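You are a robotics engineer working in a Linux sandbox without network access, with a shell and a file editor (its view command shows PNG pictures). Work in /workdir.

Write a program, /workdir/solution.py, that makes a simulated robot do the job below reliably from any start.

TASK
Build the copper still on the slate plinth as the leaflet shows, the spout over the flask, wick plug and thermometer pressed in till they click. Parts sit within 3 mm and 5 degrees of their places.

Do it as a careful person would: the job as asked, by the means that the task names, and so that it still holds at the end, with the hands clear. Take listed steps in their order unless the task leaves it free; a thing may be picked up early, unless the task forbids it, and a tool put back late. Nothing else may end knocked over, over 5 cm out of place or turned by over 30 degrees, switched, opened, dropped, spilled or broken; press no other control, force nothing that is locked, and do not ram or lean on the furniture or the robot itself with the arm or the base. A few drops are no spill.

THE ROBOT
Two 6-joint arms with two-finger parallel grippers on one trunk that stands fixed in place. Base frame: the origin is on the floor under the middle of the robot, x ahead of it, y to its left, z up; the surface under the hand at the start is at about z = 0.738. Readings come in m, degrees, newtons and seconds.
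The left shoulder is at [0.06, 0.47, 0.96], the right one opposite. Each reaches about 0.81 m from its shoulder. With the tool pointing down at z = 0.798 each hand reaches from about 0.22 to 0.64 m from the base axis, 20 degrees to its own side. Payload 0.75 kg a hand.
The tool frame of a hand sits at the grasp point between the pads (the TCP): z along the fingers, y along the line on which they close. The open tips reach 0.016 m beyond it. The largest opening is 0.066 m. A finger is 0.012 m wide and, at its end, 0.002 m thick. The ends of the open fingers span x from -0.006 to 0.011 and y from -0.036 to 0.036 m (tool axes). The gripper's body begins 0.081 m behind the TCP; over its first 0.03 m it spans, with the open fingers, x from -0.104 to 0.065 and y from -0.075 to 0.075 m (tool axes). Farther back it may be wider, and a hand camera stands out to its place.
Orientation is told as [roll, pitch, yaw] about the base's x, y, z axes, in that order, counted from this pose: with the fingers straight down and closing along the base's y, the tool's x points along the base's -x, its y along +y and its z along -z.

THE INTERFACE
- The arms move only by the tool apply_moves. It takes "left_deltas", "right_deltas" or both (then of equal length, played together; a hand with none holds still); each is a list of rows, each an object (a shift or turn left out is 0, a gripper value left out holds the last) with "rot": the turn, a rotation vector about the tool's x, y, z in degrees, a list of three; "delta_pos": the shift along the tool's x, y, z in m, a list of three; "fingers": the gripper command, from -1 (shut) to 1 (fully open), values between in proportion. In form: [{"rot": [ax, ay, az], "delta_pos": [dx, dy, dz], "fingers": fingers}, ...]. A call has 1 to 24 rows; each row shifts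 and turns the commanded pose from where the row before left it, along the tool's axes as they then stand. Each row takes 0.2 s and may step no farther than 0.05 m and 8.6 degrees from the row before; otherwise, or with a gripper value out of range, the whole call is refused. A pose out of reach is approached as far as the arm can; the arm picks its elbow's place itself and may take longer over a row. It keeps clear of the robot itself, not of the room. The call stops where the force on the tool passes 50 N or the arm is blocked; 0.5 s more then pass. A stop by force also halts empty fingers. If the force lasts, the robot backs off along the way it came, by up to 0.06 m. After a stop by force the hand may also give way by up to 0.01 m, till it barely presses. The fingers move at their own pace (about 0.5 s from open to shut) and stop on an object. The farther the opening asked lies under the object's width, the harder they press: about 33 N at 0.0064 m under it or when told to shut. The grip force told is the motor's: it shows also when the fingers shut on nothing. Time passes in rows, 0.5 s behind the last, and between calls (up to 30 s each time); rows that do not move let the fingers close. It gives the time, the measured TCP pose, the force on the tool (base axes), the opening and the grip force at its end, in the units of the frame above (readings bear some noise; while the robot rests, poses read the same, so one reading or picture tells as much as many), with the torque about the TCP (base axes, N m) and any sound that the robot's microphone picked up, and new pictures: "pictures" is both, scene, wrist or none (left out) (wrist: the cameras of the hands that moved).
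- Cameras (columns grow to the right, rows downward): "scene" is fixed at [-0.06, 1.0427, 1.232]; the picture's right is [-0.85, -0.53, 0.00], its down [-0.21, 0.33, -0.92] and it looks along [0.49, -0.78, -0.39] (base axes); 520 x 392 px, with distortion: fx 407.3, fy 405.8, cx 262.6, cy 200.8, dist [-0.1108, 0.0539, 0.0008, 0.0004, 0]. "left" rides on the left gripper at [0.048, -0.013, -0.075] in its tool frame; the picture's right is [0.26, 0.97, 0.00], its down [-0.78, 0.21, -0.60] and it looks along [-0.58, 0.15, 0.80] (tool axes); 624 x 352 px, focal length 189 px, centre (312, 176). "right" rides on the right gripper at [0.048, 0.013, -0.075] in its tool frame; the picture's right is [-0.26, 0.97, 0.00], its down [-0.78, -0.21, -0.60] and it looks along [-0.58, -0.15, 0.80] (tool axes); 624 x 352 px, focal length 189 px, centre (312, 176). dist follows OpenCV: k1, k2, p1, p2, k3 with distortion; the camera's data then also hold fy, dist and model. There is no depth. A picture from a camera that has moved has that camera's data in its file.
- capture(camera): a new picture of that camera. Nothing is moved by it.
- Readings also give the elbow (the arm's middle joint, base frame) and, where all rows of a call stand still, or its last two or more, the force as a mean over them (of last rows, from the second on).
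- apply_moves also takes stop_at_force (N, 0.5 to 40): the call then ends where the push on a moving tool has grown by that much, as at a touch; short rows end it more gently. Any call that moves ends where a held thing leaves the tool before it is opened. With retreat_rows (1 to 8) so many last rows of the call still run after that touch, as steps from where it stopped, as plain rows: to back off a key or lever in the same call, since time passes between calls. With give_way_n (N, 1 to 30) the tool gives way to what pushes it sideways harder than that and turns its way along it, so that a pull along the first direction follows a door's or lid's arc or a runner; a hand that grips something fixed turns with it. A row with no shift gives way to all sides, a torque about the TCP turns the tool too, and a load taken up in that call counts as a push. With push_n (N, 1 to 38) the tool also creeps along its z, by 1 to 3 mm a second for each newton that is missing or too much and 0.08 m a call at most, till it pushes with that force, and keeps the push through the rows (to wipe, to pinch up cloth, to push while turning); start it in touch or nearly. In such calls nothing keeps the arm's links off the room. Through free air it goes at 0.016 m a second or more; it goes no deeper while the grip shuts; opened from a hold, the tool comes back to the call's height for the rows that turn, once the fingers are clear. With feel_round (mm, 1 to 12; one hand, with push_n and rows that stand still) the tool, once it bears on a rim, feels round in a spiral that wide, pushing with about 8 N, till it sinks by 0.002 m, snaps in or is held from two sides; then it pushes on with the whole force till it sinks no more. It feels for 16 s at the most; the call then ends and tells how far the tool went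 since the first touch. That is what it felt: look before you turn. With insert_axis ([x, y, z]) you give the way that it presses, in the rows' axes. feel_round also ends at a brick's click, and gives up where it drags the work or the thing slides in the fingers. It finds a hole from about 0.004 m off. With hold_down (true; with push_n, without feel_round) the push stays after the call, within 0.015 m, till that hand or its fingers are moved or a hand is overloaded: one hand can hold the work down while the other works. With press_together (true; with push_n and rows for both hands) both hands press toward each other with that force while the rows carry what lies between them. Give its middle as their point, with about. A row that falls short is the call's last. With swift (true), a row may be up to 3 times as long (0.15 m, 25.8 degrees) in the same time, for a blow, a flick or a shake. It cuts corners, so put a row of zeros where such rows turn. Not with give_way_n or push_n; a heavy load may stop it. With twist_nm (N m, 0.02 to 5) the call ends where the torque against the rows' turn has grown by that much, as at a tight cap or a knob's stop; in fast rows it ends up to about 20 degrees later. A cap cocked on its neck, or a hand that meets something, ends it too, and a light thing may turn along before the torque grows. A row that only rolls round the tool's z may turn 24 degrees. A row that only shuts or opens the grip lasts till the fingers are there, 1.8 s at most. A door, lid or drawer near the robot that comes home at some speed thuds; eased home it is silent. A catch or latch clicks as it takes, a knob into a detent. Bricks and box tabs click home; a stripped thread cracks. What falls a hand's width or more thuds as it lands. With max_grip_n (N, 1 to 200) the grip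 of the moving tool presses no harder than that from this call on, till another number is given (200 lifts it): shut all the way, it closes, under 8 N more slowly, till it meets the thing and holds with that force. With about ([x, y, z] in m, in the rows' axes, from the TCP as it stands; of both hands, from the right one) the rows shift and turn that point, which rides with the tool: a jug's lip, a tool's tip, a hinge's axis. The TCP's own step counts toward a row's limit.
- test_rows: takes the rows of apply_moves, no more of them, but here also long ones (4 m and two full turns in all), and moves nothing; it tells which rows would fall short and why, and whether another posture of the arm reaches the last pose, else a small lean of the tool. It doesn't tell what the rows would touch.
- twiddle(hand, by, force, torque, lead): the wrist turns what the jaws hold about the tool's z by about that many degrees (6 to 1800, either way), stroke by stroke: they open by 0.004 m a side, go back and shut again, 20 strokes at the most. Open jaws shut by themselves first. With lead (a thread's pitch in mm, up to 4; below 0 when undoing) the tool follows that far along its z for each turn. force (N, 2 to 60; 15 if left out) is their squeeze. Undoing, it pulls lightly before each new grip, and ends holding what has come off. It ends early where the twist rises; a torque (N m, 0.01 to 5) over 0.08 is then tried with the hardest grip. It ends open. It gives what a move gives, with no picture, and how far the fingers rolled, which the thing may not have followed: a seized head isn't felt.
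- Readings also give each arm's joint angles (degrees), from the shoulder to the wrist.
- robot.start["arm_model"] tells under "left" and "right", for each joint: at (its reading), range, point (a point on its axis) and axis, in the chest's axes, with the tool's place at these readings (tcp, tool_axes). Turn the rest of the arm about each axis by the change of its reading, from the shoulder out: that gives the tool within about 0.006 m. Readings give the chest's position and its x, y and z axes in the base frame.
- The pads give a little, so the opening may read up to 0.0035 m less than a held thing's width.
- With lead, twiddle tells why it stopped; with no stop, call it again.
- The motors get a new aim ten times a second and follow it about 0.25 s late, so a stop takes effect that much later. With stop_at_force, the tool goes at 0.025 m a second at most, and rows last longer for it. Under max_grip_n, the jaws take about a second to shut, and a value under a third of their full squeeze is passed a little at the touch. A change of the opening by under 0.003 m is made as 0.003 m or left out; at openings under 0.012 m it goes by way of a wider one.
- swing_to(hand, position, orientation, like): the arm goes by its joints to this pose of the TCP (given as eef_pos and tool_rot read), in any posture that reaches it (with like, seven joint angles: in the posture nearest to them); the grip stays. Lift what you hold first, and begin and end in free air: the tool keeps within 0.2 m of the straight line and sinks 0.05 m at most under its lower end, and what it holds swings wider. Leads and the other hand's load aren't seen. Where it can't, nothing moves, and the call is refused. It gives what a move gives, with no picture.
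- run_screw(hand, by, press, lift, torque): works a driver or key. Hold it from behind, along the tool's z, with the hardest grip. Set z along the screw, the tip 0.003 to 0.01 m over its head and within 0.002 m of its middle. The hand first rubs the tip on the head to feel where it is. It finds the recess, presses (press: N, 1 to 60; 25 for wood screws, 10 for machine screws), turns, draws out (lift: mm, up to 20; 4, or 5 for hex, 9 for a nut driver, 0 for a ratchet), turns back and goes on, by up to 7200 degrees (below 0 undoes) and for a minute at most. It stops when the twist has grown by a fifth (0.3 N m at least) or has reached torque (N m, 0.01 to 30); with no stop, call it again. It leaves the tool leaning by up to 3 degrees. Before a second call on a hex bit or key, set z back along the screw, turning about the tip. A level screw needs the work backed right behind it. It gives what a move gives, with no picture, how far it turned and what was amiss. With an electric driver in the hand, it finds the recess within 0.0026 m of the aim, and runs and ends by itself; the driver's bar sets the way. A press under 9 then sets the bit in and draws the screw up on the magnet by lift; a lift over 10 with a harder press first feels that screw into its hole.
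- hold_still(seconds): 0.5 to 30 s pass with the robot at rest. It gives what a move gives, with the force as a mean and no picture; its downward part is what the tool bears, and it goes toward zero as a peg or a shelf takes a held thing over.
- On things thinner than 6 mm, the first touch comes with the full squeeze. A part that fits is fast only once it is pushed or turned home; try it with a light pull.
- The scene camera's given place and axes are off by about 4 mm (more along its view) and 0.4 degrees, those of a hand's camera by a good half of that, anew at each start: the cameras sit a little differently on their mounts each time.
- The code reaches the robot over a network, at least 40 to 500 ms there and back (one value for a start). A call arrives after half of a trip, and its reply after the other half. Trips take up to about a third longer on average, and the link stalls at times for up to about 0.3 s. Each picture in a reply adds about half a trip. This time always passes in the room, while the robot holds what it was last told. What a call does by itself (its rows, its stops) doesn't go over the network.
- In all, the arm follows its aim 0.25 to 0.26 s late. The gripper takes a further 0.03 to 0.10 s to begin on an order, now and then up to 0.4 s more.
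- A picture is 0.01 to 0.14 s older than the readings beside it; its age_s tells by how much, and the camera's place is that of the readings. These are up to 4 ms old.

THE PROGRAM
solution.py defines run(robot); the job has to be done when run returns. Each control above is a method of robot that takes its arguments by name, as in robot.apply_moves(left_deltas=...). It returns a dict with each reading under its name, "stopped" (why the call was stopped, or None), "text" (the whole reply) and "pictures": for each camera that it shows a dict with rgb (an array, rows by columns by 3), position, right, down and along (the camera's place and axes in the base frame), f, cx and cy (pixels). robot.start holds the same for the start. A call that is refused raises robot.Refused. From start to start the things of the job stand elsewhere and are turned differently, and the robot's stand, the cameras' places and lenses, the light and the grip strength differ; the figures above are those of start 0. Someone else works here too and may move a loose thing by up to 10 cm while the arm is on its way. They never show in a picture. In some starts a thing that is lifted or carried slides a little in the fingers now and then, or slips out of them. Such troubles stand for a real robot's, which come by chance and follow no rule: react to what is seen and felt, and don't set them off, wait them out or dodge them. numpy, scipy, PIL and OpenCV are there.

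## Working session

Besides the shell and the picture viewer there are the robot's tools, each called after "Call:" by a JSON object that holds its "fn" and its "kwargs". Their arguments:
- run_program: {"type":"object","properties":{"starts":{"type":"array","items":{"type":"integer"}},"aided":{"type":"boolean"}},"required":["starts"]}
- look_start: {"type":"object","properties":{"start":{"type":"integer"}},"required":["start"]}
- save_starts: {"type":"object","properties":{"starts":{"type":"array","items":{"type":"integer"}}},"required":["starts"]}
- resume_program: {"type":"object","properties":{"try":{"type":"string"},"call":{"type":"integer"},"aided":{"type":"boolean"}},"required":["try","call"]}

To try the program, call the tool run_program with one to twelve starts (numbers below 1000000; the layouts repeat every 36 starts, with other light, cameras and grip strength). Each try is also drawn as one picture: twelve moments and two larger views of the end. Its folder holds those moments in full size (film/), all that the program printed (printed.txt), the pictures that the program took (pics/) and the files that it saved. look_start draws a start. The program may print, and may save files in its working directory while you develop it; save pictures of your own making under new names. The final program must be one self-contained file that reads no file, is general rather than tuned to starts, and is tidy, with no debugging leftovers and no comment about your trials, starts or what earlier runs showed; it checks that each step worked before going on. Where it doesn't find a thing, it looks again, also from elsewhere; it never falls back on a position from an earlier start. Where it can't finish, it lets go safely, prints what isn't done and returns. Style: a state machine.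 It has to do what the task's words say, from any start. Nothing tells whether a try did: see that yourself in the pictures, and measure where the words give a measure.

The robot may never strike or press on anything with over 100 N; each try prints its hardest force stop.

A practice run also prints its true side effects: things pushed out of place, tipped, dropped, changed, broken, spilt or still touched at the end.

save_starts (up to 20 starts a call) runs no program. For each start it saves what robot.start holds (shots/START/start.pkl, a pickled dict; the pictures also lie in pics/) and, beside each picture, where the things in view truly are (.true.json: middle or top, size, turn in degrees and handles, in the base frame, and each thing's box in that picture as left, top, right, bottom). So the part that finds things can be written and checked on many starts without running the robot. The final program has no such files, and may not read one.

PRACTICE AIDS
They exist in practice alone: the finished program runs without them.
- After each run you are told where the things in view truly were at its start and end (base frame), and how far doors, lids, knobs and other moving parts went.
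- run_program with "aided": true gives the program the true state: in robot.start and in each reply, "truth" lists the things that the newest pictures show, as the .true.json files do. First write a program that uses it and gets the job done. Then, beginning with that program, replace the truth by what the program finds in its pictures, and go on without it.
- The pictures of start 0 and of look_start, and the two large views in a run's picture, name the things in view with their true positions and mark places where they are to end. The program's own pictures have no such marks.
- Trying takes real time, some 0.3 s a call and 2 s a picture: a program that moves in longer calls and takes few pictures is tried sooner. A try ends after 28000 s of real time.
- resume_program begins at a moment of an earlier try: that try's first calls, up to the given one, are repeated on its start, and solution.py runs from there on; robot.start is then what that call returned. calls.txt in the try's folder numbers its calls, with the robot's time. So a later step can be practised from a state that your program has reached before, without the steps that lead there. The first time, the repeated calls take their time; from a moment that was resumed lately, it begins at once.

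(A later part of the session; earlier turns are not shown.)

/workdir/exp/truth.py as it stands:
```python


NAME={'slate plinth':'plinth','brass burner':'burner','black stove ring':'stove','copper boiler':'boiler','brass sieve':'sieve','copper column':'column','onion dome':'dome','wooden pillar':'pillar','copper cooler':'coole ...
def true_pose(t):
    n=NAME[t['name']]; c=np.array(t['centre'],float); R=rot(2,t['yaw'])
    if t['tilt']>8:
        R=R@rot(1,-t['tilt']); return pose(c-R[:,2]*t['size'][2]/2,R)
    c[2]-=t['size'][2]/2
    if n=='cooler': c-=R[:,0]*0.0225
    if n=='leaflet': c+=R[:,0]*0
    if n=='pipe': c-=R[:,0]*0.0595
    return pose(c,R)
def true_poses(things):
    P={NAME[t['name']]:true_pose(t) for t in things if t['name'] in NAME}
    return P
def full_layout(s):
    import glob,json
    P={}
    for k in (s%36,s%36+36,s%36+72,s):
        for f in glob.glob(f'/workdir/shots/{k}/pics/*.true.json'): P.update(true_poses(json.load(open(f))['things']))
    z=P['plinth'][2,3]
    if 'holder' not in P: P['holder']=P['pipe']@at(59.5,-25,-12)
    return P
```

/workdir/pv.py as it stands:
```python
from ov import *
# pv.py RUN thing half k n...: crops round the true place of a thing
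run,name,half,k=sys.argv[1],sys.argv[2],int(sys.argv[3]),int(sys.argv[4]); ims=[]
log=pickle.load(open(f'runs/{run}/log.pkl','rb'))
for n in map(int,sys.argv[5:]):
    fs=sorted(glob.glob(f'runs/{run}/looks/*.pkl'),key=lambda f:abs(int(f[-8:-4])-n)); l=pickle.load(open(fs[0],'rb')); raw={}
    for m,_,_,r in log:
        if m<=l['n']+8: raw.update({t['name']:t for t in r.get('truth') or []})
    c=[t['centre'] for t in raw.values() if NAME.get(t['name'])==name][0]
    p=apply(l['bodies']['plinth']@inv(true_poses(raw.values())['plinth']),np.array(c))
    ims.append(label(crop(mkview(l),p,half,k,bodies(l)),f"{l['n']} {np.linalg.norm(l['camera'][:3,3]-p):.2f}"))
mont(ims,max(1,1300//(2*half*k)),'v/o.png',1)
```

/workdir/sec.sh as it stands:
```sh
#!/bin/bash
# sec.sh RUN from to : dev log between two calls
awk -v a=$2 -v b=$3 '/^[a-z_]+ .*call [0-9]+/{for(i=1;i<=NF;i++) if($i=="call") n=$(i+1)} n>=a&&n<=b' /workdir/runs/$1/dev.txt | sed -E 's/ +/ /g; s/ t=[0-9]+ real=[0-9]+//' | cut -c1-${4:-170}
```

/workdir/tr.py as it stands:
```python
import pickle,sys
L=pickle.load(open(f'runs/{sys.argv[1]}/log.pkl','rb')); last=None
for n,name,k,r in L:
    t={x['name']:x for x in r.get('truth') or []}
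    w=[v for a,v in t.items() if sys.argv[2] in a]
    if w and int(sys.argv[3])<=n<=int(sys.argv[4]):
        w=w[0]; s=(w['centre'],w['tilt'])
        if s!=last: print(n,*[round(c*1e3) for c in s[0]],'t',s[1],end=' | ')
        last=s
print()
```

```bash
cd /workdir && cat src/f_arm.py | sed -n 95,358p
```

```text
class Arm:
    """One arm. Its joints truly stand some degrees off their readings; they are soft and stick,
    so the command has to lead them. Angles and poses given to it are true ones."""

    def __init__(self, robot, hand, index):
        self.robot, self.hand, self.index = robot, hand, slice(index, index + 15)
        self.errors = np.zeros(15)      # joint offsets, their part that goes with the posture, the shoulder's shift
        self.lead = np.array([[0.2, 0.0, 0.6, 0.4, 0.4, 0.4], [-0.2, -1.5, -0.6, -0.4, -0.4, -0.4]])
        self.way, self.snapped = np.zeros(6), False
        self.adrift = True              # the commanded pose is not known
        self.rounding = np.eye(4)       # by what the rounded rows have left the commanded pose off the aim
        self.shunned = []               # postures in which it fell short
        self.trail = []                 # the places that were passed when it last sank
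        self.balls = HAND_BALLS * [1, -1 if hand == "left" else 1, 1, 1]
        self.read(robot.start)
        self.aim = self.came_from = self.settled_at = self.q
        self.camera = self.hue = self.load = None
        self.held = 0.0                 # the opening at which the load was gripped

    # What the arm's readings and estimated errors give.

    def read(self, reply):
        """Takes in the readings; the joint angles are sharpened by the finer reading of the TCP."""
        hand, side = self.hand, -1 if self.hand == "left" else 1
        self.opening = reply[hand + "_grip_width"]
        self.snapped |= any(sound in str(reply.get("heard")) for sound in ("snap", "click"))
        self.wrench = np.r_[reply[hand + "_ft_force"], reply[hand + "_moment"]]
        q = np.array(reply[hand + "_joint angles"])[[0, 1, 3, 4, 5, 6]] * [side, 1, 1, side, 1, side]
        R = Rotation.from_euler("xyz", reply[hand + "_tool_rot"], degrees=True).as_matrix() * [-1, 1, -1]
        T = forward(SHOULDER[hand], q)
        weight = np.repeat([1 / (0.05 * MM), 1 / math.radians(0.05)], 3)
        J = joint_jacobian(SHOULDER[hand], q, T[:3, 3]) * weight[:, None]
        miss = np.r_[reply[hand + "_eef_pos"] - T[:3, 3], rotvec(R @ T[:3, :3].T)] * weight
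        self.q = q + np.linalg.solve(J.T @ J + np.eye(6) / 0.05 ** 2, J.T @ miss)
        self.correct(0.0)

    def correct(self, change):
        self.errors += change
        self.bias = self.errors[:6] + self.errors[6:12]
        self.shoulder = SHOULDER[self.hand] + self.errors[12:]
        self.angles = self.q + self.bias
        self.T = forward(self.shoulder, self.angles)

    def holds(self):
        return self.load is not None and self.opening > max(self.held - 5 * MM, 0.3 * self.held)

    def jacobian(self, pivot):
        J, joints = np.zeros((6, STATES)), joint_jacobian(self.shoulder, self.angles, pivot)
        J[:, self.index] = np.hstack([joints, joints, np.eye(6, 3)])
        return J

    def solve(self, T):
        """Joint angles for tool poses, for both ways of the wrist; nan where they are out of range."""
        q = inverse(self.shoulder, T)
        return np.where(((q - self.bias > Q_LOW) & (q - self.bias < Q_HIGH)).all(-1, keepdims=True), q, np.nan)

    def solve_near(self, T, near):
        """Joint angles for tool poses with the wrist bent the way it is in near."""
        return self.solve(T)[..., int(near[4] < 0), :]

    def body_balls(self, q):
        """Middles and radii of the balls that fill the hand and the arm."""
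        elbow, wrist, T, _ = links(q)
        hand = self.balls[:, :3] @ np.swapaxes(T[..., :3, :3], -1, -2) + T[..., None, :3, 3]
        s = np.linspace(0, 0.86, 7)[:, None]
        arm = [elbow[..., None, :] + s * (wrist - elbow)[..., None, :], (0.4 + 0.6 * s[::2]) * elbow[..., None, :]]
        return np.concatenate([hand] + arm, -2) + self.shoulder, np.r_[self.balls[:, 3], np.full(11, 0.04)]

    def fingers(self):
        """The convex pieces of both fingers, in the base frame."""
        return [apply(self.T, finger) for piece in (np.vstack([FINGER_TIP, FINGER_HEEL]), FINGER_ROOT)
                for finger in both_fingers(piece, self.opening)]

    # Moving.

    def send(self, rows, **options):
        reply = self.robot.apply_moves(**{self.hand + "_deltas": rows}, **options)
        self.read(reply)
        if shortfall(reply):
            self.aim, self.adrift = self.q, True
        return reply

    def command(self, aims, pace=1.0):
        """Sends the commanded joint angles through the aims. The shoulder lifts the stretched arm slowly, or it would stall."""
        if self.adrift:
            with suppress(Trouble):
                self.swing(self.angles + self.lead.mean(0) * [0, 1, 0, 0, 0, 0])
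        rows, q0, told = [], self.aim, links(self.aim)[2] @ self.rounding
        for q1 in np.clip(aims, [-174, -100, ELBOW_END, -174, -104, -174], [174, SHOULDER_END, 177, 174, 125, 174]):
            rough, levers = links(np.linspace(q0, q1, 12))[2], lever(np.linspace(q0, q1, 12))
            length = np.linalg.norm(np.diff(rough[:, :3, 3], axis=0), axis=1).max()
            angle = max(np.linalg.norm(rotvec(a[:3, :3].T @ b[:3, :3])) for a, b in zip(rough, rough[1:]))
            moving = max(length / 0.045, math.degrees(angle) / 8, np.abs(q1 - q0).max() / 11 / 9, 1e-4) / pace
            lifting = (q0 - q1)[1] / 11 / (0.7 + 8 * ramp(levers[:-1], 0.53, 0.38))
            along = np.r_[0, np.cumsum(np.maximum(moving, lifting))]
            qs = q0 + np.outer(np.interp(np.linspace(0, along[-1], math.ceil(along[-1]) + 1), along, np.arange(12) / 11), q1 - q0)
            for q, T in zip(qs[1:], links(qs[1:])[2]):
                step = inv(told) @ T
                shift, turning = step[:3, 3].round(4), np.degrees(rotvec(step)).round(2)
                told = told @ pose(shift, turn(np.radians(turning)))
                rows.append((q, inv(T) @ told, {"delta_pos": shift.tolist(), "rot": turning.tolist()}))
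            q0 = q1
        for i in range(0, len(rows), 24):
            batch = rows[i:i + 24]
            self.aim, self.rounding, _ = batch[-1]
            reason = shortfall(self.send([row for _, _, row in batch]))
            if reason:
                self.give_up(reason)

    def give_up(self, reason):
        self.aim, self.adrift = self.q, True
        if "left the tool" not in reason:
            self.shunned.append(self.angles)
        raise Trouble(f"the {self.hand} arm fell short ({reason})")

    def swing(self, angles):
        """Goes to the angles by the robot's own joint move, which also passes a straight wrist."""
        q, side = angles - self.bias, -1 if self.hand == "left" else 1
        T = forward(SHOULDER[self.hand], q)
        turned = Rotation.from_matrix(T[:3, :3] * [-1, 1, -1]).as_euler("xyz", degrees=True)
        like = np.insert(q * [side, 1, 1, side, 1, side], 2, 0.0)
        try:
            reply = self.robot.swing_to(hand=self.hand, position=T[:3, 3].tolist(), orientation=turned.tolist(), like=like.tolist())
        except self.robot.Refused as refusal:
            raise Trouble(f"the {self.hand} arm could not swing ({refusal})")
        self.read(reply)
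        self.rounding, self.way, self.adrift = np.eye(4), np.zeros(6), bool(reply["stopped"])
        self.aim = self.q if self.adrift else q

    def follow(self, path, pace=1.0, learn=True):
        """Moves the joints through the path of angles. Each command leads its joint by what that needs;
        the command of a joint that is to stay rests midway between its two leads."""
        aims, way = [], None
        q = self.came_from = self.q
        for target in np.array(path) - self.bias:
            before, way = way, np.sign(target - q) * (np.abs(target - q) > 0.4 * JERK)
            lead = np.where(way == 0, self.lead.mean(0), np.where(way > 0, *self.lead))
            if before is None or (way != before).any():
                aims.append(q + lead)
            q = np.where(way == 0, q, target)
            aims.append(q + lead)
        self.command(aims, pace)
        self.way = way
        if learn and not self.strays():
            self.learn()

    def strays(self):
        """Whether a joint is farther from its command than its friction accounts for."""
        return np.abs(np.delete(self.aim - self.q, 1)).max() > 4.2

    def learn(self):
        """Notes by how much the joints trail their command after a move through free air."""
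        for j, (lead, moved) in enumerate(zip(np.clip(self.aim - self.q, -3.5, 3.5), self.q - self.came_from)):
            way = self.way[j] or np.sign(moved) * (abs(moved) > JERK[j])
            k = int(way < 0)
            change = lead - self.lead[k, j]
            if way and abs(moved) > 0.06:
                self.lead[k, j] += change * (0.8 if abs(moved) > 3 else 0.5)
                self.lead[1 - k, j] += change * SHARED_LEAD[j] * (0.8 if abs(moved) > 3 else 0.2)
            elif change * way > 0:
                self.lead[k, j] += 0.7 * change
        self.lead = -np.sort(-self.lead, axis=0)

    def travel(self, route):
        for q in route:
            bends = self.q[4], q[4] - self.bias[4]
            if min(bends) > 4 or max(bends) < -4:
                self.follow([q])
                if self.angles[1] > q[1] + 2.5:
                    self.follow([q], pace=0.1)
            else:
                for piece in np.linspace(self.angles, q, 2 + int(np.abs(q - self.angles).max() / 60))[1:]:
                    self.swing(piece)
            if np.linalg.norm(links(self.angles)[1] - links(q)[1]) > 0.04:
                self.give_up("it does not follow")
            self.adrift |= self.strays()

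    def reach(self, goal, near):
        """The joint angles, not far from near, that come closest to a pose within their ranges and with a bent wrist."""
        low, high = Q_LOWEST.copy(), Q_HIGHEST.copy()
        (low if near[4] > self.bias[4] else high)[4] = math.copysign(5.0, near[4] - self.bias[4])

        def misfit(q):
            T = forward(self.shoulder, q + self.bias)
            return np.r_[(T - goal)[:3, 3] / MM, np.degrees(rotvec(T @ inv(goal))) * [1, 1, 0.4], (q + self.bias - near) / 80]

        found = least_squares(misfit, np.clip(near - self.bias, low, high), bounds=(low, high), ftol=1e-4)
        if np.abs(found.fun).max() > 6:
            raise Trouble(f"the {self.hand} arm does not reach")
        return found.x + self.bias

    def line(self, goal, pace=0.5, learn=True):
        """Takes the tool straight to a pose nearby."""
        start, path = self.T, [self.angles]
        length = np.linalg.norm(self.miss(goal, start[:3, 3]) * [1, 1, 1, 0.1, 0.1, 0.1])
        for share in np.linspace(0, 1, 2 + int(length / 0.012))[1:]:
            path.append(self.reach(blend(start, goal, share), path[-1]))
        self.follow(path[1:], pace, learn)

    def miss(self, goal, point):
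        """The step that would take the tool to the goal, told at a point that rides with the tool."""
        carried = goal @ inv(self.T)
        return np.r_[apply(carried, point) - point, rotvec(carried)]

    def settle(self, goal, point, across, upright=1.5, lean=0.8, slope=(0, 0), tries=12, learn=True):
        """Corrects the pose by the fewest joints that do it, till a point (in the tool frame) is in its place.

        The tolerances are in mm and degrees; across counts from a line of that slope through the place."""
        weight = np.diag(1 / np.array([across * MM] * 2 + [upright * MM] + [math.radians(lean)] * 3))
        weight[:2, 2] = -weight[0, 0] * np.array(slope)
        for attempt in range(tries):
            miss = weight @ self.miss(goal, apply(self.T, point))
            if max(math.hypot(*miss[:2]), abs(miss[2]), np.linalg.norm(miss[3:])) < 1 + attempt / tries:
                break
            J = weight @ joint_jacobian(self.shoulder, self.angles, apply(self.T, point))
            choices, leeway = [], (np.minimum(Q_LOWEST - self.q, 0), np.maximum(Q_HIGHEST - self.q, 0))
            for mask in range(1, 64):
                A = J * [mask >> j & 1 for j in range(6)]
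                dq = np.linalg.solve(A.T @ A + np.eye(6) * 0.05, A.T @ miss).clip(*leeway)
                if (np.abs(dq) > 0.4 * JERK).any():
                    choices.append((np.sum((miss - A @ dq) ** 2) + 0.6 * np.sum((A * JERK) ** 2) + 0.05 * dq @ dq, mask, dq))
            if choices:
                self.follow([self.angles + min(choices)[2]], learn=learn)

    def slope(self, point):
        """How far aside a point (in the tool frame) goes for each unit that the shoulder alone lifts it."""
        way = joint_jacobian(self.shoulder, self.angles, apply(self.T, point))[:3, 1]
        return way[:2] / way[2]

    def bearing(self):
        """The upward force on the tool, as the shoulder's motor tells it."""
        way = joint_jacobian(self.shoulder, self.angles, self.T[:3, 3])[:, 1]
        return way @ self.wrench / way[2]

    def sink(self, point, drop):
        """Lowers a point (in the tool frame) by the shoulder alone. True if it bears on something before that."""
        low, aim, forces = apply(self.T, point)[2] - drop, self.q + self.lead.mean(0), []
        over, self.trail = 0.0, [apply(self.T, point)]
        while self.trail[-1][2] > low:
            if over > 1.0 or over > 0.45 and forces[-1] > min(forces) + 2.0:
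                return True
            aim[1] = self.q[1] + self.lead[0, 1] + max(over, -0.1) + 0.26
            self.command([aim.copy()], pace=0.2)
            over = aim[1] - self.q[1] - self.lead[0, 1]
            forces.append(self.bearing())
            self.trail.append(apply(self.T, point))
        return False

    def push(self, force, point, anchor):
        """Presses down harder by so many newtons at a point, and steers the tool back over the anchor pose.

        The waist is left alone: it would stick under the load and then jump."""
        J = joint_jacobian(self.shoulder, self.angles, point)
        miss = self.miss(anchor, point) * [1, 1, 0, 1, 1, 1]
        weighted = J * np.repeat([1, 0.15], 3)[:, None]
        back = np.linalg.solve(weighted.T @ weighted + 2e-7 * np.eye(6), weighted.T @ (miss * np.repeat([1, 0.15], 3)))
        self.command([self.aim - force * J[2] / math.radians(1) / STIFFNESS + np.r_[0, 0.7 * back[1:]]], pace=0.4)

    def relax(self):
        """Takes the push off."""
        self.command([self.q + self.lead.mean(0)], pace=0.3)

    def grip(self, opening):
        self.send([{"fingers": float(np.clip(2 * opening / WIDEST - 1, -1, 1))}])
```

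```bash
cd /workdir; python tr.py 084_start344 "slate plinth" 0 900; ./sec.sh 084_start344 160 182 190 | grep -v "^ *find\|review" | head -40; ./sec.sh 084_start344 228 255 190 | grep -v "^ *find\|review" | head -40; ./sec.sh 084_start344 563 590 190 | grep -v "^ *find\|review" | head -40;  ./sec.sh 084_start344 636 642 190 | grep -v "^ *find\|review"; sed -n 100,116p runs/084_start344/calls.txt | cut -c1-220
```

```text
1 596 -89 745 t 0 | 78 593 -93 745 t 0 | 80 585 -102 745 t 0 | 82 581 -110 745 t 0 | 84 578 -118 745 t 0 | 86 577 -119 745 t 0 | 107 578 -117 745 t 0 | 109 584 -109 745 t 0 | 111 586 -105 745 t 0 | 113 582 -106 745 t 0 | 178 581 -107 745 t 0 | 180 583 -107 745 t 0 | 181 583 -103 745 t 0 | 253 583 -104 745 t 0 | 316 582 -104 745 t 0 | 318 585 -103 745 t 0 | 382 585 -104 745 t 0 | 383 584 -104 745 t 0 | 384 584 -105 745 t 0 | 447 580 -108 745 t 0 | 449 582 -107 745 t 0 | 450 582 -108 745 t 0 | 514 584 -107 745 t 0 | 515 585 -103 745 t 0 | 585 582 -106 745 t 0 | 640 608 -93 745 t 0 | 641 646 -76 745 t 0 | 
calibrate plinth call 163
search plinth call 163
search plinth call 163
choose plinth call 163
approach plinth call 163 right onto=table risk=0 cost=6.0 q=[ 33. 66. 47. -27. 25. -144.]
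 travel r 1 -> [ 33. 64. 47. -25. 27. -146.] off [ 0.1 0.8 -1.1 0.6 0.7 -0.4]
 look 167 r 0.2s plin(0.58,730,7) plin(0.58,729,1) | err vs plin [0. 0. 0.] tilt 0.1/[0]
tow plinth call 167
 look 169 r 0.1s plin(0.55,779,3) tilt 0.1/[0]
 settle 2x [-0.2 0.6 1.5] [-0. 0.3 -0.2]
 sink 175 True 109.6,-9.3,27.9(F0.8) 109.3,-9.5,26.1(o0.21 F5.8) 109.3,-9.5,26.1(o0.45 F3.1) 109.4,-9.6,26.0(o0.70 F4.8) 109.6,-9.6,26.0(o0.89 F8.4)
 line 178 at [ 4.2 -9.7 -2.7 -0. 0.2 -0.8] behind 2.7 F [-4.6 0.6 8.3]
 look 179 r 0.2s plin(0.56,592,9) plin(0.56,593,2) tilt 0.0/[0]
 STOPPED 180 stopped in row 9 (right hand): the held thing left the tool; the commanded pose is now the measured one []
TROUBLE 180 tow the right arm fell short (stopped in row 9 (right hand): the held thing left the tool; the commanded pose is now the measured one)
recover plinth call 180
calibrate plinth call 230
search plinth call 230
search plinth call 230
choose plinth call 230
approach plinth call 230 right onto=table risk=0 cost=6.6 q=[ 33. 67. 45. -24. 25. -148.]
 travel r 1 -> [ 32. 64. 48. -23. 26. -148.] off [-0.1 -0.3 1.7 -0.8 -0.8 1.3]
 look 234 r 0.2s plin(0.57,716,6) plin(0.57,713,1) | err vs plin [0. 0. 0.] tilt 0.1/[0]
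tow plinth call 234
 look 236 r 0.1s plin(0.55,756,1) tilt 0.1/[0]
 settle 12x [ 0.9 -0.7 3.2] [-0.2 -0.6 0.6]
 sink 250 True 108.6,-5.6,26.3(F-1.3) 109.0,-7.1,26.1(o0.32 F2.7) 109.5,-7.0,26.1(o0.51 F4.7)
 STOPPED 253 stopped in row 9 (right hand): the held thing left the tool; the commanded pose is now the measured one []
TROUBLE 253 tow the right arm fell short (stopped in row 9 (right hand): the held thing left the tool; the commanded pose is now the measured one)
recover plinth call 253
calibrate plinth call 565
search plinth call 565
search plinth call 565
choose plinth call 565
approach plinth call 565 right onto=table risk=0 cost=6.8 q=[ 32. 68. 44. -24. 26. -148.]
 travel r 1 -> [ 32. 64. 46. -22. 27. -151.] off [-0.5 -0.6 0.8 0.5 0.1 -1.1]
 look 569 r 0.2s plin(0.6,646,5) plin(0.61,648,1) | err vs plin [0. 0. 0.] tilt 0.1/[0]
tow plinth call 569
 look 571 r 0.1s plin(0.55,756,1) tilt 0.1/[0]
 settle 6x [ 1. -0.3 -0.2] [0.2 0.2 0. ]
 sink 582 True 108.6,-6.3,29.6(F-0.1) 108.8,-6.6,28.4(o0.13 F0.7) 108.4,-6.8,26.6(o0.23 F2.9) 108.5,-6.7,26.5(o0.42 F4.6) 109.6,-6.2,26.4(o0.43 F6.2) 110.1,-6.0,26.5(o0.56 F6.6)
 line 585 at [ 1.6 -9.6 0.7 -1.5 0.2 0.1] behind -0.7 F [11.3 9.3 -2.5]
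 look 586 r 0.2s plin(0.51,666,7) plin(0.51,666,1) tilt 0.0/[0]
 STOPPED 587 stopped in row 7 (right hand): the held thing left the tool; the commanded pose is now the measured one []
TROUBLE 587 tow the right arm fell short (stopped in row 7 (right hand): the held thing left the tool; the commanded pose is now the measured one)
recover plinth call 587
survey plinth call 590
 travel r 1 -> [ -0. -47. 125. -0. 70. -0.] off [-0.2 -1.8 0.3 -0.3 -0. -0.2]
 travel l 1 -> [ -9. -24. 137. 0. 67. 6.] off [-0.1 -0.2 -0.2 0.3 -0.1 -0.3]
 travel l 1 -> [ -9. 2. 111. 0. 68. 6.] off [-0. -0.1 0.4 0.1 0.2 -0.2]
 travel l 1 -> [-9. 20. 87. -0. 63. 6.] off [-0. 0.4 0.7 -0.2 -0.6 -0. ]
 travel l 1 -> [-30. 29. 71. 0. 64. -15.] off [-0.6 -0.6 0.7 0.1 -0.1 -0.3]
 travel l 1 -> [-45. 39. 58. -0. 55. -30.] off [-0.2 -0.1 0.7 -0.4 -0.6 -0.2]
 travel l 1 -> [-54. 36. 63. -0. 71. -39.] off [ 0.1 1.4 -0. -0. -0.3 -0.1]
 travel l 1 -> [-39. 17. 90. -0. 73. -24.] off [ 0.2 0.1 -0.1 -0. 0.2 -0. ]
 travel l 1 -> [-63. 23. 80. -0. 70. -48.] off [ 0.2 0.4 -1.2 -0.2 0.3 0.5]
 travel l 1 -> [-55. 5. 106. -0. 69. -41.] off [ 0.3 -0.4 -0.6 -0.1 0.9 0.2]
 travel l 1 -> [-40. -12. 127. 0. 66. -25.] off [ 0.4 -0.1 -0.1 0.2 0.2 0.3]
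 travel l 1 -> [ 0. -46. 124. -0. 71. 0.] off [ 0.2 -0.5 -0.9 -0.1 0.7 0.1]
 travel r 1 -> [ 8. -27. 135. 0. 71. -7.] off [-0.4 -0.7 -0.3 0.2 0.3 -0.4]
 travel r 1 -> [ 9. 1. 110. -0. 70. -6.] off [ 0.5 -0.2 0.4 -0. 0.2 0.4]
 travel r 1 -> [ 8. 19. 85. -0. 66. -7.] off [-0. 0.9 -0.1 -0. -0.2 0.1]
 travel r 1 -> [30. 28. 71. 0. 66. 15.] off [ 0.6 -0.7 1. 0.1 -0.2 0.6]
 travel r 1 -> [45. 38. 58. 0. 56. 29.] off [-0.1 -0.2 1. 0.3 -0.6 -0.4]
 travel r 1 -> [54. 34. 62. -0. 73. 39.] off [ 0.1 1.6 -0.5 -0.2 -0.1 0.1]
 travel r 1 -> [38. 16. 88. -0. 76. 24.] off [-0.5 0.1 -0.9 -0. 0.6 0.2]
 travel r 1 -> [64. 22. 79. 0. 72. 48.] off [ 0.2 1. -1.6 0.1 0.3 -0.3]
 travel r 1 -> [ 56. 3. 106. -0. 71. 41.] off [ 0.3 -0.1 0.5 -0.1 -0.1 0.4]
 travel r 1 -> [ 40. -15. 126. 0. 68. 25.] off [ 0. -0.6 0.9 0.2 -0.5 -0.1]
 travel r 1 -> [ -0. -46. 125. -0. 70. -0.] off [-0. -1.2 0. -0.3 -0.3 -0. ]
calibrate plinth call 637
search plinth call 637
search plinth call 637
choose plinth call 637
approach plinth call 637 right onto=table risk=0 cost=6.2 q=[ 32. 67. 47. -26. 25. -145.]
 travel r 1 -> [ 32. 64. 47. -24. 27. -147.] off [-0.1 0.4 -0.7 0.1 0.5 0.4]
 look 641 r 0.2s plin(0.07,741,2) plin(0.18,538,12) | err vs plin [0. 0. 0.] tilt 0.1/[0]
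TROUBLE 641 approach the plinth is not where it was
recover plinth call 641
survey plinth call 642
 travel r 1 -> [ -1. -45. 125. 0. 70. -1.] off [-0.7 -0.2 -0.1 0.4 -0.1 -0.7]
 travel l 1 -> [ -9. -24. 138. 0. 66. 6.] off [ 0.3 -0. 0.8 0.1 -0.9 0. ]
 travel l 1 -> [ -9. 3. 110. 0. 67. 6.] off [-0.7 0.4 0.1 0.2 0.1 -0.6]
 travel l 1 -> [-9. 20. 87. 0. 64. 6.] off [-0.2 0. 0.6 0.1 -0.2 -0. ]
 travel l 1 -> [-31. 30. 71. -0. 64. -15.] off [-0.7 -0.3 0.6 -0.1 -0.4 -0.1]
 travel l 1 -> [-45. 39. 57. -0. 55. -30.] off [-0.3 -0.1 -0.1 -0.2 0.4 -0.5]
 travel l 1 -> [-54. 36. 62. -0. 71. -39.] off [ 0.1 1.4 -0.7 -0. 0.4 -0. ]
 travel l 1 -> [-39. 17. 90. 0. 73. -24.] off [ 0.3 -0.6 0.5 0. -0.4 0.1]
 travel l 1 -> [-64. 23. 81. -0. 70. -49.] off [-0.8 -0.1 -0.4 -0.1 -0.1 -0.5]
 travel l 1 -> [-55. 6. 106. 0. 68. -40.] off [ 0.6 0.2 -0.5 0.1 -0.3 0.4]
 travel l 1 -> [-40. -13. 127. -0. 65. -25.] off [-0.3 -0.8 -0. -0.2 0.1 -0.3]
 travel l 1 -> [ 0. -45. 124. 1. 71. 0.] off [ 0.1 -0.2 -1.5 0.5 0.9 0.2]
 travel r 1 -> [ 8. -27. 135. -0. 71. -7.] off [ 0. -0.5 -0.2 -0.1 0.5 0. ]
 travel r 1 -> [ 8. 1. 109. -0. 70. -7.] off [ 0.1 -0.1 -0.2 -0.3 0.5 -0.3]
 travel r 1 -> [ 8. 19. 86. -0. 66. -6.] off [-0. 0.4 0.3 -0.1 -0.3 0.3]
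 travel r 1 -> [30. 28. 71. -0. 66. 15.] off [ 0.5 -0.3 0.9 -0.2 -0.4 0.3]
 travel r 1 -> [45. 39. 56. 0. 57. 29.] off [-0. 0.9 -1.2 0.1 0.2 -0.5]
 travel r 1 -> [54. 35. 62. -0. 73. 40.] off [ 0.1 1.8 -0.2 -0.2 0. 0.6]
 travel r 1 -> [39. 15. 90. 0. 74. 24.] off [-0.5 -0.5 1. 0. -0.7 -0.4]
 travel r 1 -> [64. 21. 81. 0. 72. 48.] off [-0.1 -0.3 0.4 0.1 -0.4 -0.4]
 travel r 1 -> [ 56. 3. 106. 0. 71. 41.] off [ 0.2 -0.7 0.1 0.1 -0.1 0.1]
 travel r 1 -> [ 40. -15. 126. -0. 69. 25.] off [-0. -1. 0. -0.1 0.3 0.4]
 travel r 1 -> [ 1. -45. 125. -1. 71. 1.] off [ 1.2 -0.4 -0.4 -0.6 1.1 1.1]
100 177.5 s apply_moves
101 178.6 s apply_moves
102 179.4 s apply_moves
103 180.2 s apply_moves
104 180.9 s apply_moves
105 181.9 s apply_moves
106 183.3 s apply_moves
107 185.1 s apply_moves
108 185.9 s apply_moves
109 188.1 s apply_moves
110 188.9 s apply_moves
111 190.9 s apply_moves
112 191.7 s apply_moves
113 194.9 s apply_moves
114 196.0 s apply_moves
115 196.8 s swing_to
116 198.8 s apply_moves
```

```bash
cd /workdir && grep -n "sink" -A12 dev*.py | head -50; python pv.py 084_start344 "slate plinth" 0.16 2 108 112 169 179
```

```text
  File "/workdir/pv.py", line 3, in <module>
    run,name,half,k=sys.argv[1],sys.argv[2],int(sys.argv[3]),int(sys.argv[4]); ims=[]
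                                            ~~~^^^^^^^^^^^^^
ValueError: invalid literal for int() with base 10: '0.16'
```

```bash
cd /workdir; cat build.py; ls *.py | tr '\n' ' '; grep -n "sink" -B1 -A10 $(grep -l "def _sink\|'sink'\| sink " *.py | head -2) | cut -c1-220 | head -40; ls runs/084_start344/pics | sed -n 1,4p; python - <<'EOF'
import cv2,glob,numpy as np
ims=[cv2.imread(glob.glob(f'/workdir/runs/084_start344/pics/{n:03d}_*.png')[0]) for n in (108,112,169,179)]
cv2.imwrite('/workdir/v/o.png',np.vstack([np.hstack(ims[:2]),np.hstack(ims[2:])]))
EOF
```

```text
import sys,glob
src=''.join(open(f).read() for f in sorted(glob.glob('/workdir/src/[a-z]_*.py')))
if sys.argv[1]!='final':
    src+=open('/workdir/exp/truth.py').read()+open('/workdir/exp/devrun.py').read().replace('#DEVOPTS','\n'.join(sys.argv[2:]))
open('/workdir/solution.py','w').write(src)
ba.py ba0.py ba1.py build.py c1.py ck.py d1.py d10.py d11.py d12.py d13.py d2.py d3.py d4.py d5.py d6.py d7.py d8.py d9.py dev.py e.py ed.py em.py em2.py fo.py fo2.py fr.py hp.py j2.py j3.py jl.py jq.py jt.py lab.py lay.py lg.py low.py lst.py mkrel.py mont.py ov.py plot_layouts.py pu.py pv.py rad.py rv.py s1.py s2.py s3.py s4.py sf.py show.py shp.py sk.py solution.py st.py sv.py t1.py t10.py t11.py t12.py t13.py t14.py t15.py t16.py t17.py t18.py t19.py t2.py t20.py t21.py t22.py t3.py t4.py t5.py t6.py t7.py t8.py t9.py top.py tr.py wp.py wq.py wr.py z.py z2.py solution.py-1001-
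solution.py:1002:    def sink(self, point, drop):
solution.py-1003-        """Lowers a point (in the tool frame) by the shoulder alone. True if it bears on something before that."""
solution.py-1004-        low, aim, forces = apply(self.T, point)[2] - drop, self.q + self.lead.mean(0), []
solution.py-1005-        over, self.trail = 0.0, [apply(self.T, point)]
solution.py-1006-        while self.trail[-1][2] > low:
solution.py-1007-            if over > 1.0 or over > 0.45 and forces[-1] > min(forces) + 2.0:
solution.py-1008-                return True
solution.py-1009-            aim[1] = self.q[1] + self.lead[0, 1] + max(over, -0.1) + 0.26
solution.py-1010-            self.command([aim.copy()], pace=0.2)
solution.py-1011-            over = aim[1] - self.q[1] - self.lead[0, 1]
solution.py-1012-            forces.append(self.bearing())
--
solution.py-2383-        arm.settle(shifted(plinth.T @ self.leg.grip, 0.004 * UP), pad_point(step), 1.0)
solution.py:2384:        arm.sink(pad_point(step), 0.012)
solution.py-2385-        arm.relax()
solution.py-2386-        self.shut()
solution.py-2387-        self.home, plinth.moved = self.home if plinth.moved else plinth.local, True
solution.py-2388-        start, end, lag = arm.T, self.target() @ inv(plinth.T) @ arm.T, np.zeros(3)
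solution.py-2389-        for share in (0.25, 0.5, 0.75, 0.95, 1.0):
solution.py-2390-            hold, goal = inv(arm.T) @ plinth.T, blend(start, end, share)
solution.py-2391-            arm.line(shifted(goal, lag), pace=0.15, learn=False)
solution.py-2392-            lag = np.clip(lag + (goal - arm.T)[:3, 3] * [1, 1, 0], -0.022, 0.022)
solution.py-2393-            T = arm.T @ hold
solution.py-2394-            world.put(plinth, pose(np.r_[T[:2, 3], world.floor], rot(2, heading(T[:3, 0]))), scatter(3, 0.02, 0.1, 2.5))
--
solution.py-2421-        arm.line(shifted(goal, 0.002 * UP), pace=0.3)
solution.py:2422:        if (arm.T - goal)[2, 3] > 0.005 and all(arm.sink(pad, (arm.T - goal)[2, 3] - 0.004) for _ in range(2)):
solution.py-2423-            arm.line(shifted(goal, pick_rise(step, part.T) * UP), pace=0.3)
solution.py-2424-            world.loosen(part, scatter(3, 0, 0, 5))
solution.py-2425-            return self.choose
solution.py-2426-        arm.settle(goal, pad, 1.0, 0.9, 1.0, tries=8)
solution.py-2427-        self.shut()
solution.py-2428-        self.pushes = 0
solution.py-2429-        world.take(arm, part)
solution.py-2430-        if not step.endwise:
solution.py-2431-            world.square(arm, pad, step.handle)
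solution.py-2432-        return self.lift
--
solution.py-2532-
000_left.json
000_left.png
000_right.json
000_right.pngTraceback (most recent call last):
  File "<stdin>", line 2, in <module>
IndexError: list index out of range
```

```bash
cd /workdir && cat pv.py | cut -c1-200; grep -n "sink" -A7 exp/devrun.py | cut -c1-240 | head -24; python pv.py 084_start344 plinth 170 2 108 112 169 179
```

```text
from ov import *
# pv.py RUN thing half k n...: crops round the true place of a thing
run,name,half,k=sys.argv[1],sys.argv[2],int(sys.argv[3]),int(sys.argv[4]); ims=[]
log=pickle.load(open(f'runs/{run}/log.pkl','rb'))
for n in map(int,sys.argv[5:]):
    fs=sorted(glob.glob(f'runs/{run}/looks/*.pkl'),key=lambda f:abs(int(f[-8:-4])-n)); l=pickle.load(open(fs[0],'rb')); raw={}
    for m,_,_,r in log:
        if m<=l['n']+8: raw.update({t['name']:t for t in r.get('truth') or []})
    c=[t['centre'] for t in raw.values() if NAME.get(t['name'])==name][0]
    p=apply(l['bodies']['plinth']@inv(true_poses(raw.values())['plinth']),np.array(c))
    ims.append(label(crop(mkview(l),p,half,k,bodies(l)),f"{l['n']} {np.linalg.norm(l['camera'][:3,3]-p):.2f}"))
mont(ims,max(1,1300//(2*half*k)),'v/o.png',1)
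77:_sink=Arm.sink; _command=Arm.command; TRACE=[]
78-def command(self,aims,pace=1.):
79-    r=_command(self,aims,pace)
80-    if TRACE: TRACE.append('%.1f,%.1f,%.1f(o%.2f F%.1f)'%(*OFF(self),self.aim[1]-self.q[1]-self.lead[0,1],self.bearing()))
81-    return r
82-Arm.command=command
83:def sink(self,point,drop):
84-    TRACE.append('%.1f,%.1f,%.1f(F%.1f)'%(*OFF(self),self.bearing()))
85:    try: r=_sink(self,point,drop); print(f'   sink {self.robot.n} {r}',*TRACE); return r
86-    finally: TRACE.clear()
87:Arm.sink=sink
88-_travel=Arm.travel
89-def travel(self,route):
90-    _travel(self,route); print(f'   travel {self.hand[0]} {len(route)} ->',np.round(self.angles),'off',self.angles-route[-1])
91-Arm.travel=travel
92-_stray=World.stray
93-def stray(self,thing,views,seat):
94-    r=_stray(self,thing,views,seat)
```

View /workdir/v/o.png

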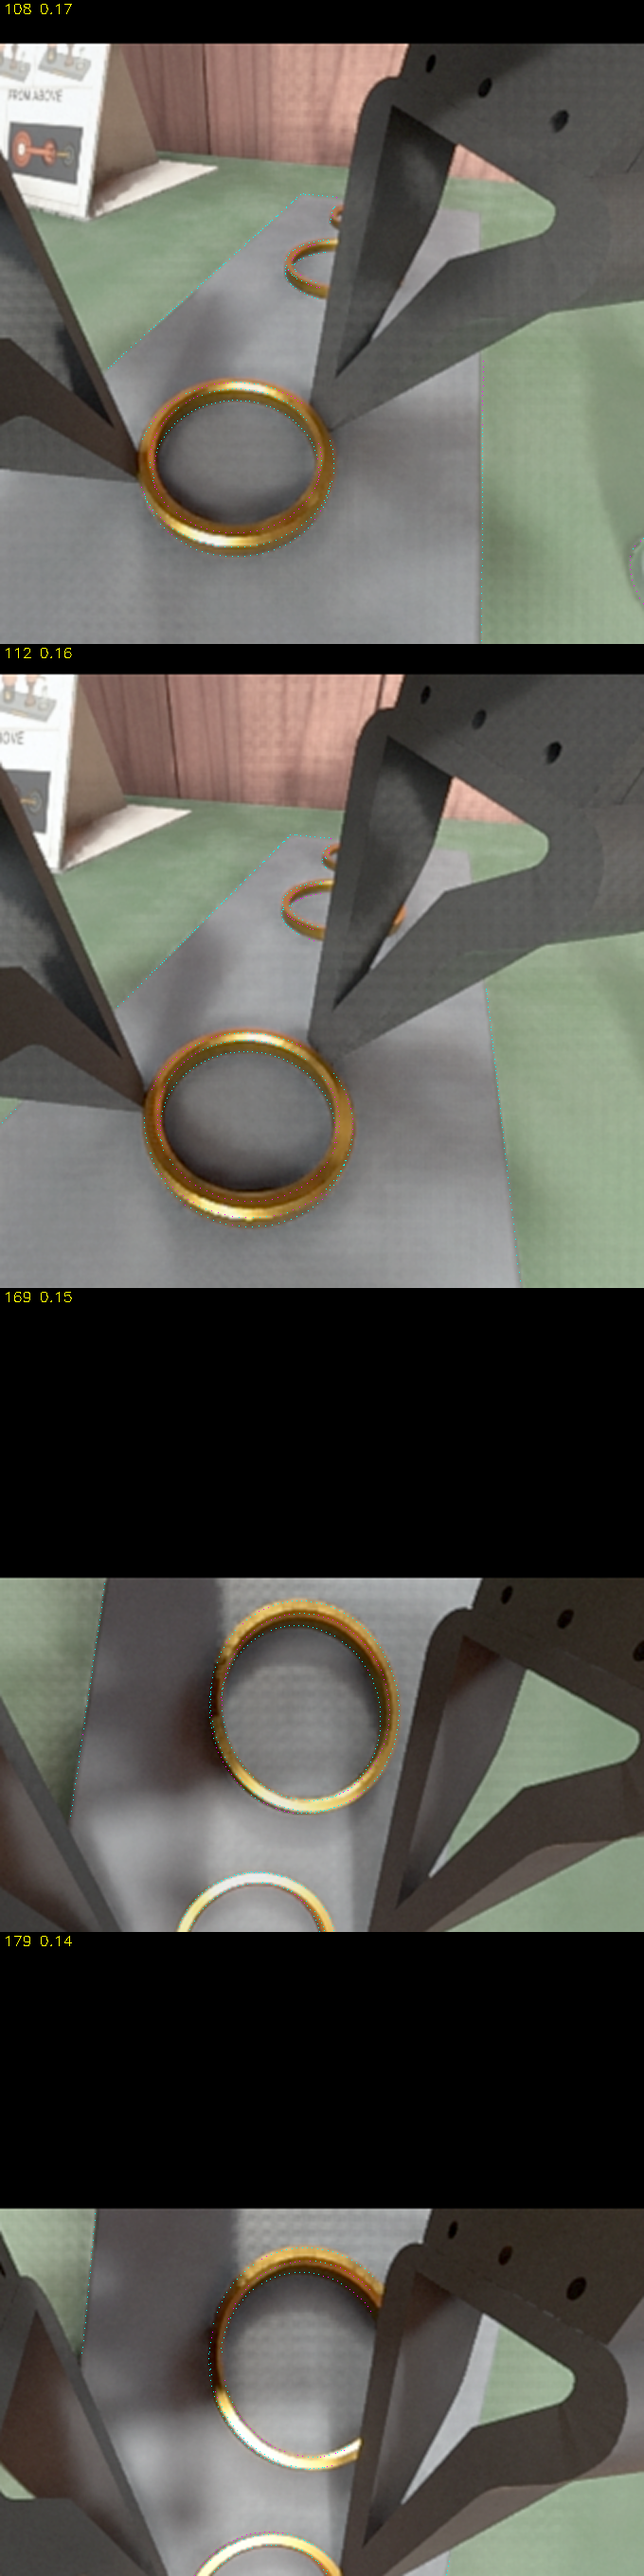

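```bash
cd /workdir; grep -n "OFF" exp/devrun.py | head -3 | cut -c1-300; grep -n "def OFF" -A6 exp/devrun.py | cut -c1-220; sed -n 1,40p src/f_arm.py
```

```text
76:OFF=lambda a: JOB[0].offset() if a.load else (apply(a.T,[.0036,0,.016])-apply(JOB[0].part.T,[0,0,JOB[0].step.head*MM]))/MM
80:    if TRACE: TRACE.append('%.1f,%.1f,%.1f(o%.2f F%.1f)'%(*OFF(self),self.aim[1]-self.q[1]-self.lead[0,1],self.bearing()))
84:    TRACE.append('%.1f,%.1f,%.1f(F%.1f)'%(*OFF(self),self.bearing()))


# ---------------------------------------------------------------- the arms

SHOULDER = {"left": np.array([0.06, 0.47, 0.96]), "right": np.array([0.06, -0.47, 0.96])}
UPPER_ARM, FOREARM, HAND = np.array([0.06, 0.0, 0.3]), 0.3, 0.1998
Q_LOW = np.array([-125.0, -70.0, 20.0, -167.0, -97.0, -167.0])
Q_HIGH = np.array([125.0, 68.5, 168.0, 167.0, 118.0, 167.0])
Q_LOWEST, Q_HIGHEST = Q_LOW - [0, 0, 3.5, 4, 4, 4], Q_HIGH + [0, 0.5, 4, 4, 4, 4]      # for corrections
SHOULDER_END, ELBOW_END = 69.9, 15.5
REST = np.array([0.0, -45.0, 125.0, 0.0, 70.0, 0.0])
STIFFNESS = np.array([4.0, 6.0, 5.0, 1.3, 1.5, 1.0])        # N m per degree
JERK = np.array([0.08, 0.15, 0.18, 0.18, 0.18, 0.1])        # degrees by which a short joint move lands off
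SHARED_LEAD = np.array([0.5, 0.0, 0.4, 0.8, 0.6, 0.6])      # how far a joint's leads for both ways change together
WIDEST = 0.066
STATES = 2 * 15 + 6 * (len(SHAPES) + 3)

# One finger in the tool frame, with y counted outward from its pad.
FINGER_TIP = np.array([(-1, 0, 16), (8.2, 0, 16), (-1, 3, 16), (8.2, 3.5, 16)]) * MM
FINGER_HEEL = np.array([(-25.4, 6.5, -53), (18.9, 5, -34.5), (-25.4, 25, -53), (18.9, 23.7, -34.5)]) * MM
FINGER_ROOT = np.array([(x, y, z) for y in (6, 26) for x, z in
                        ((19, -34), (25.8, -44), (25.5, -53), (18.3, -75), (-18.3, -75), (-24, -53))]) * MM
FINGER_POINTS = np.vstack([FINGER_TIP + s * (FINGER_HEEL - FINGER_TIP) for s in (0, .08, .18, .3, .45, .7, 1)]
                          + [FINGER_ROOT])
# Balls (x, y, z, radius) that fill the right hand's body; the left hand is its mirror image.
HAND_BALLS = np.array([(-80, 0, -115, 33), (-45, 0, -105, 22), (54, 14, -84, 14), (35, 14, -85, 8),
                       *[(0, y, -97, 30) for y in (-44, -15, 15, 44)],
                       (0, 0, -135, 36), (0, 0, -170, 34), (0, 0, -200, 36)]) * MM


def both_fingers(points, opening):
    return [(points + [0, opening / 2, 0]) * [1, side, 1] for side in (1, -1)]


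def links(q):
    """Elbow, wrist and tool pose as seen from the shoulder, and the joints' axes (q in degrees, any leading shape)."""
    waist = rot(2, q[..., 0])
    fore = waist @ rot(1, q[..., 1] + q[..., 2])
    rolled = fore @ rot(2, q[..., 3])
    R = rolled @ rot(1, q[..., 4]) @ rot(2, q[..., 5])
```

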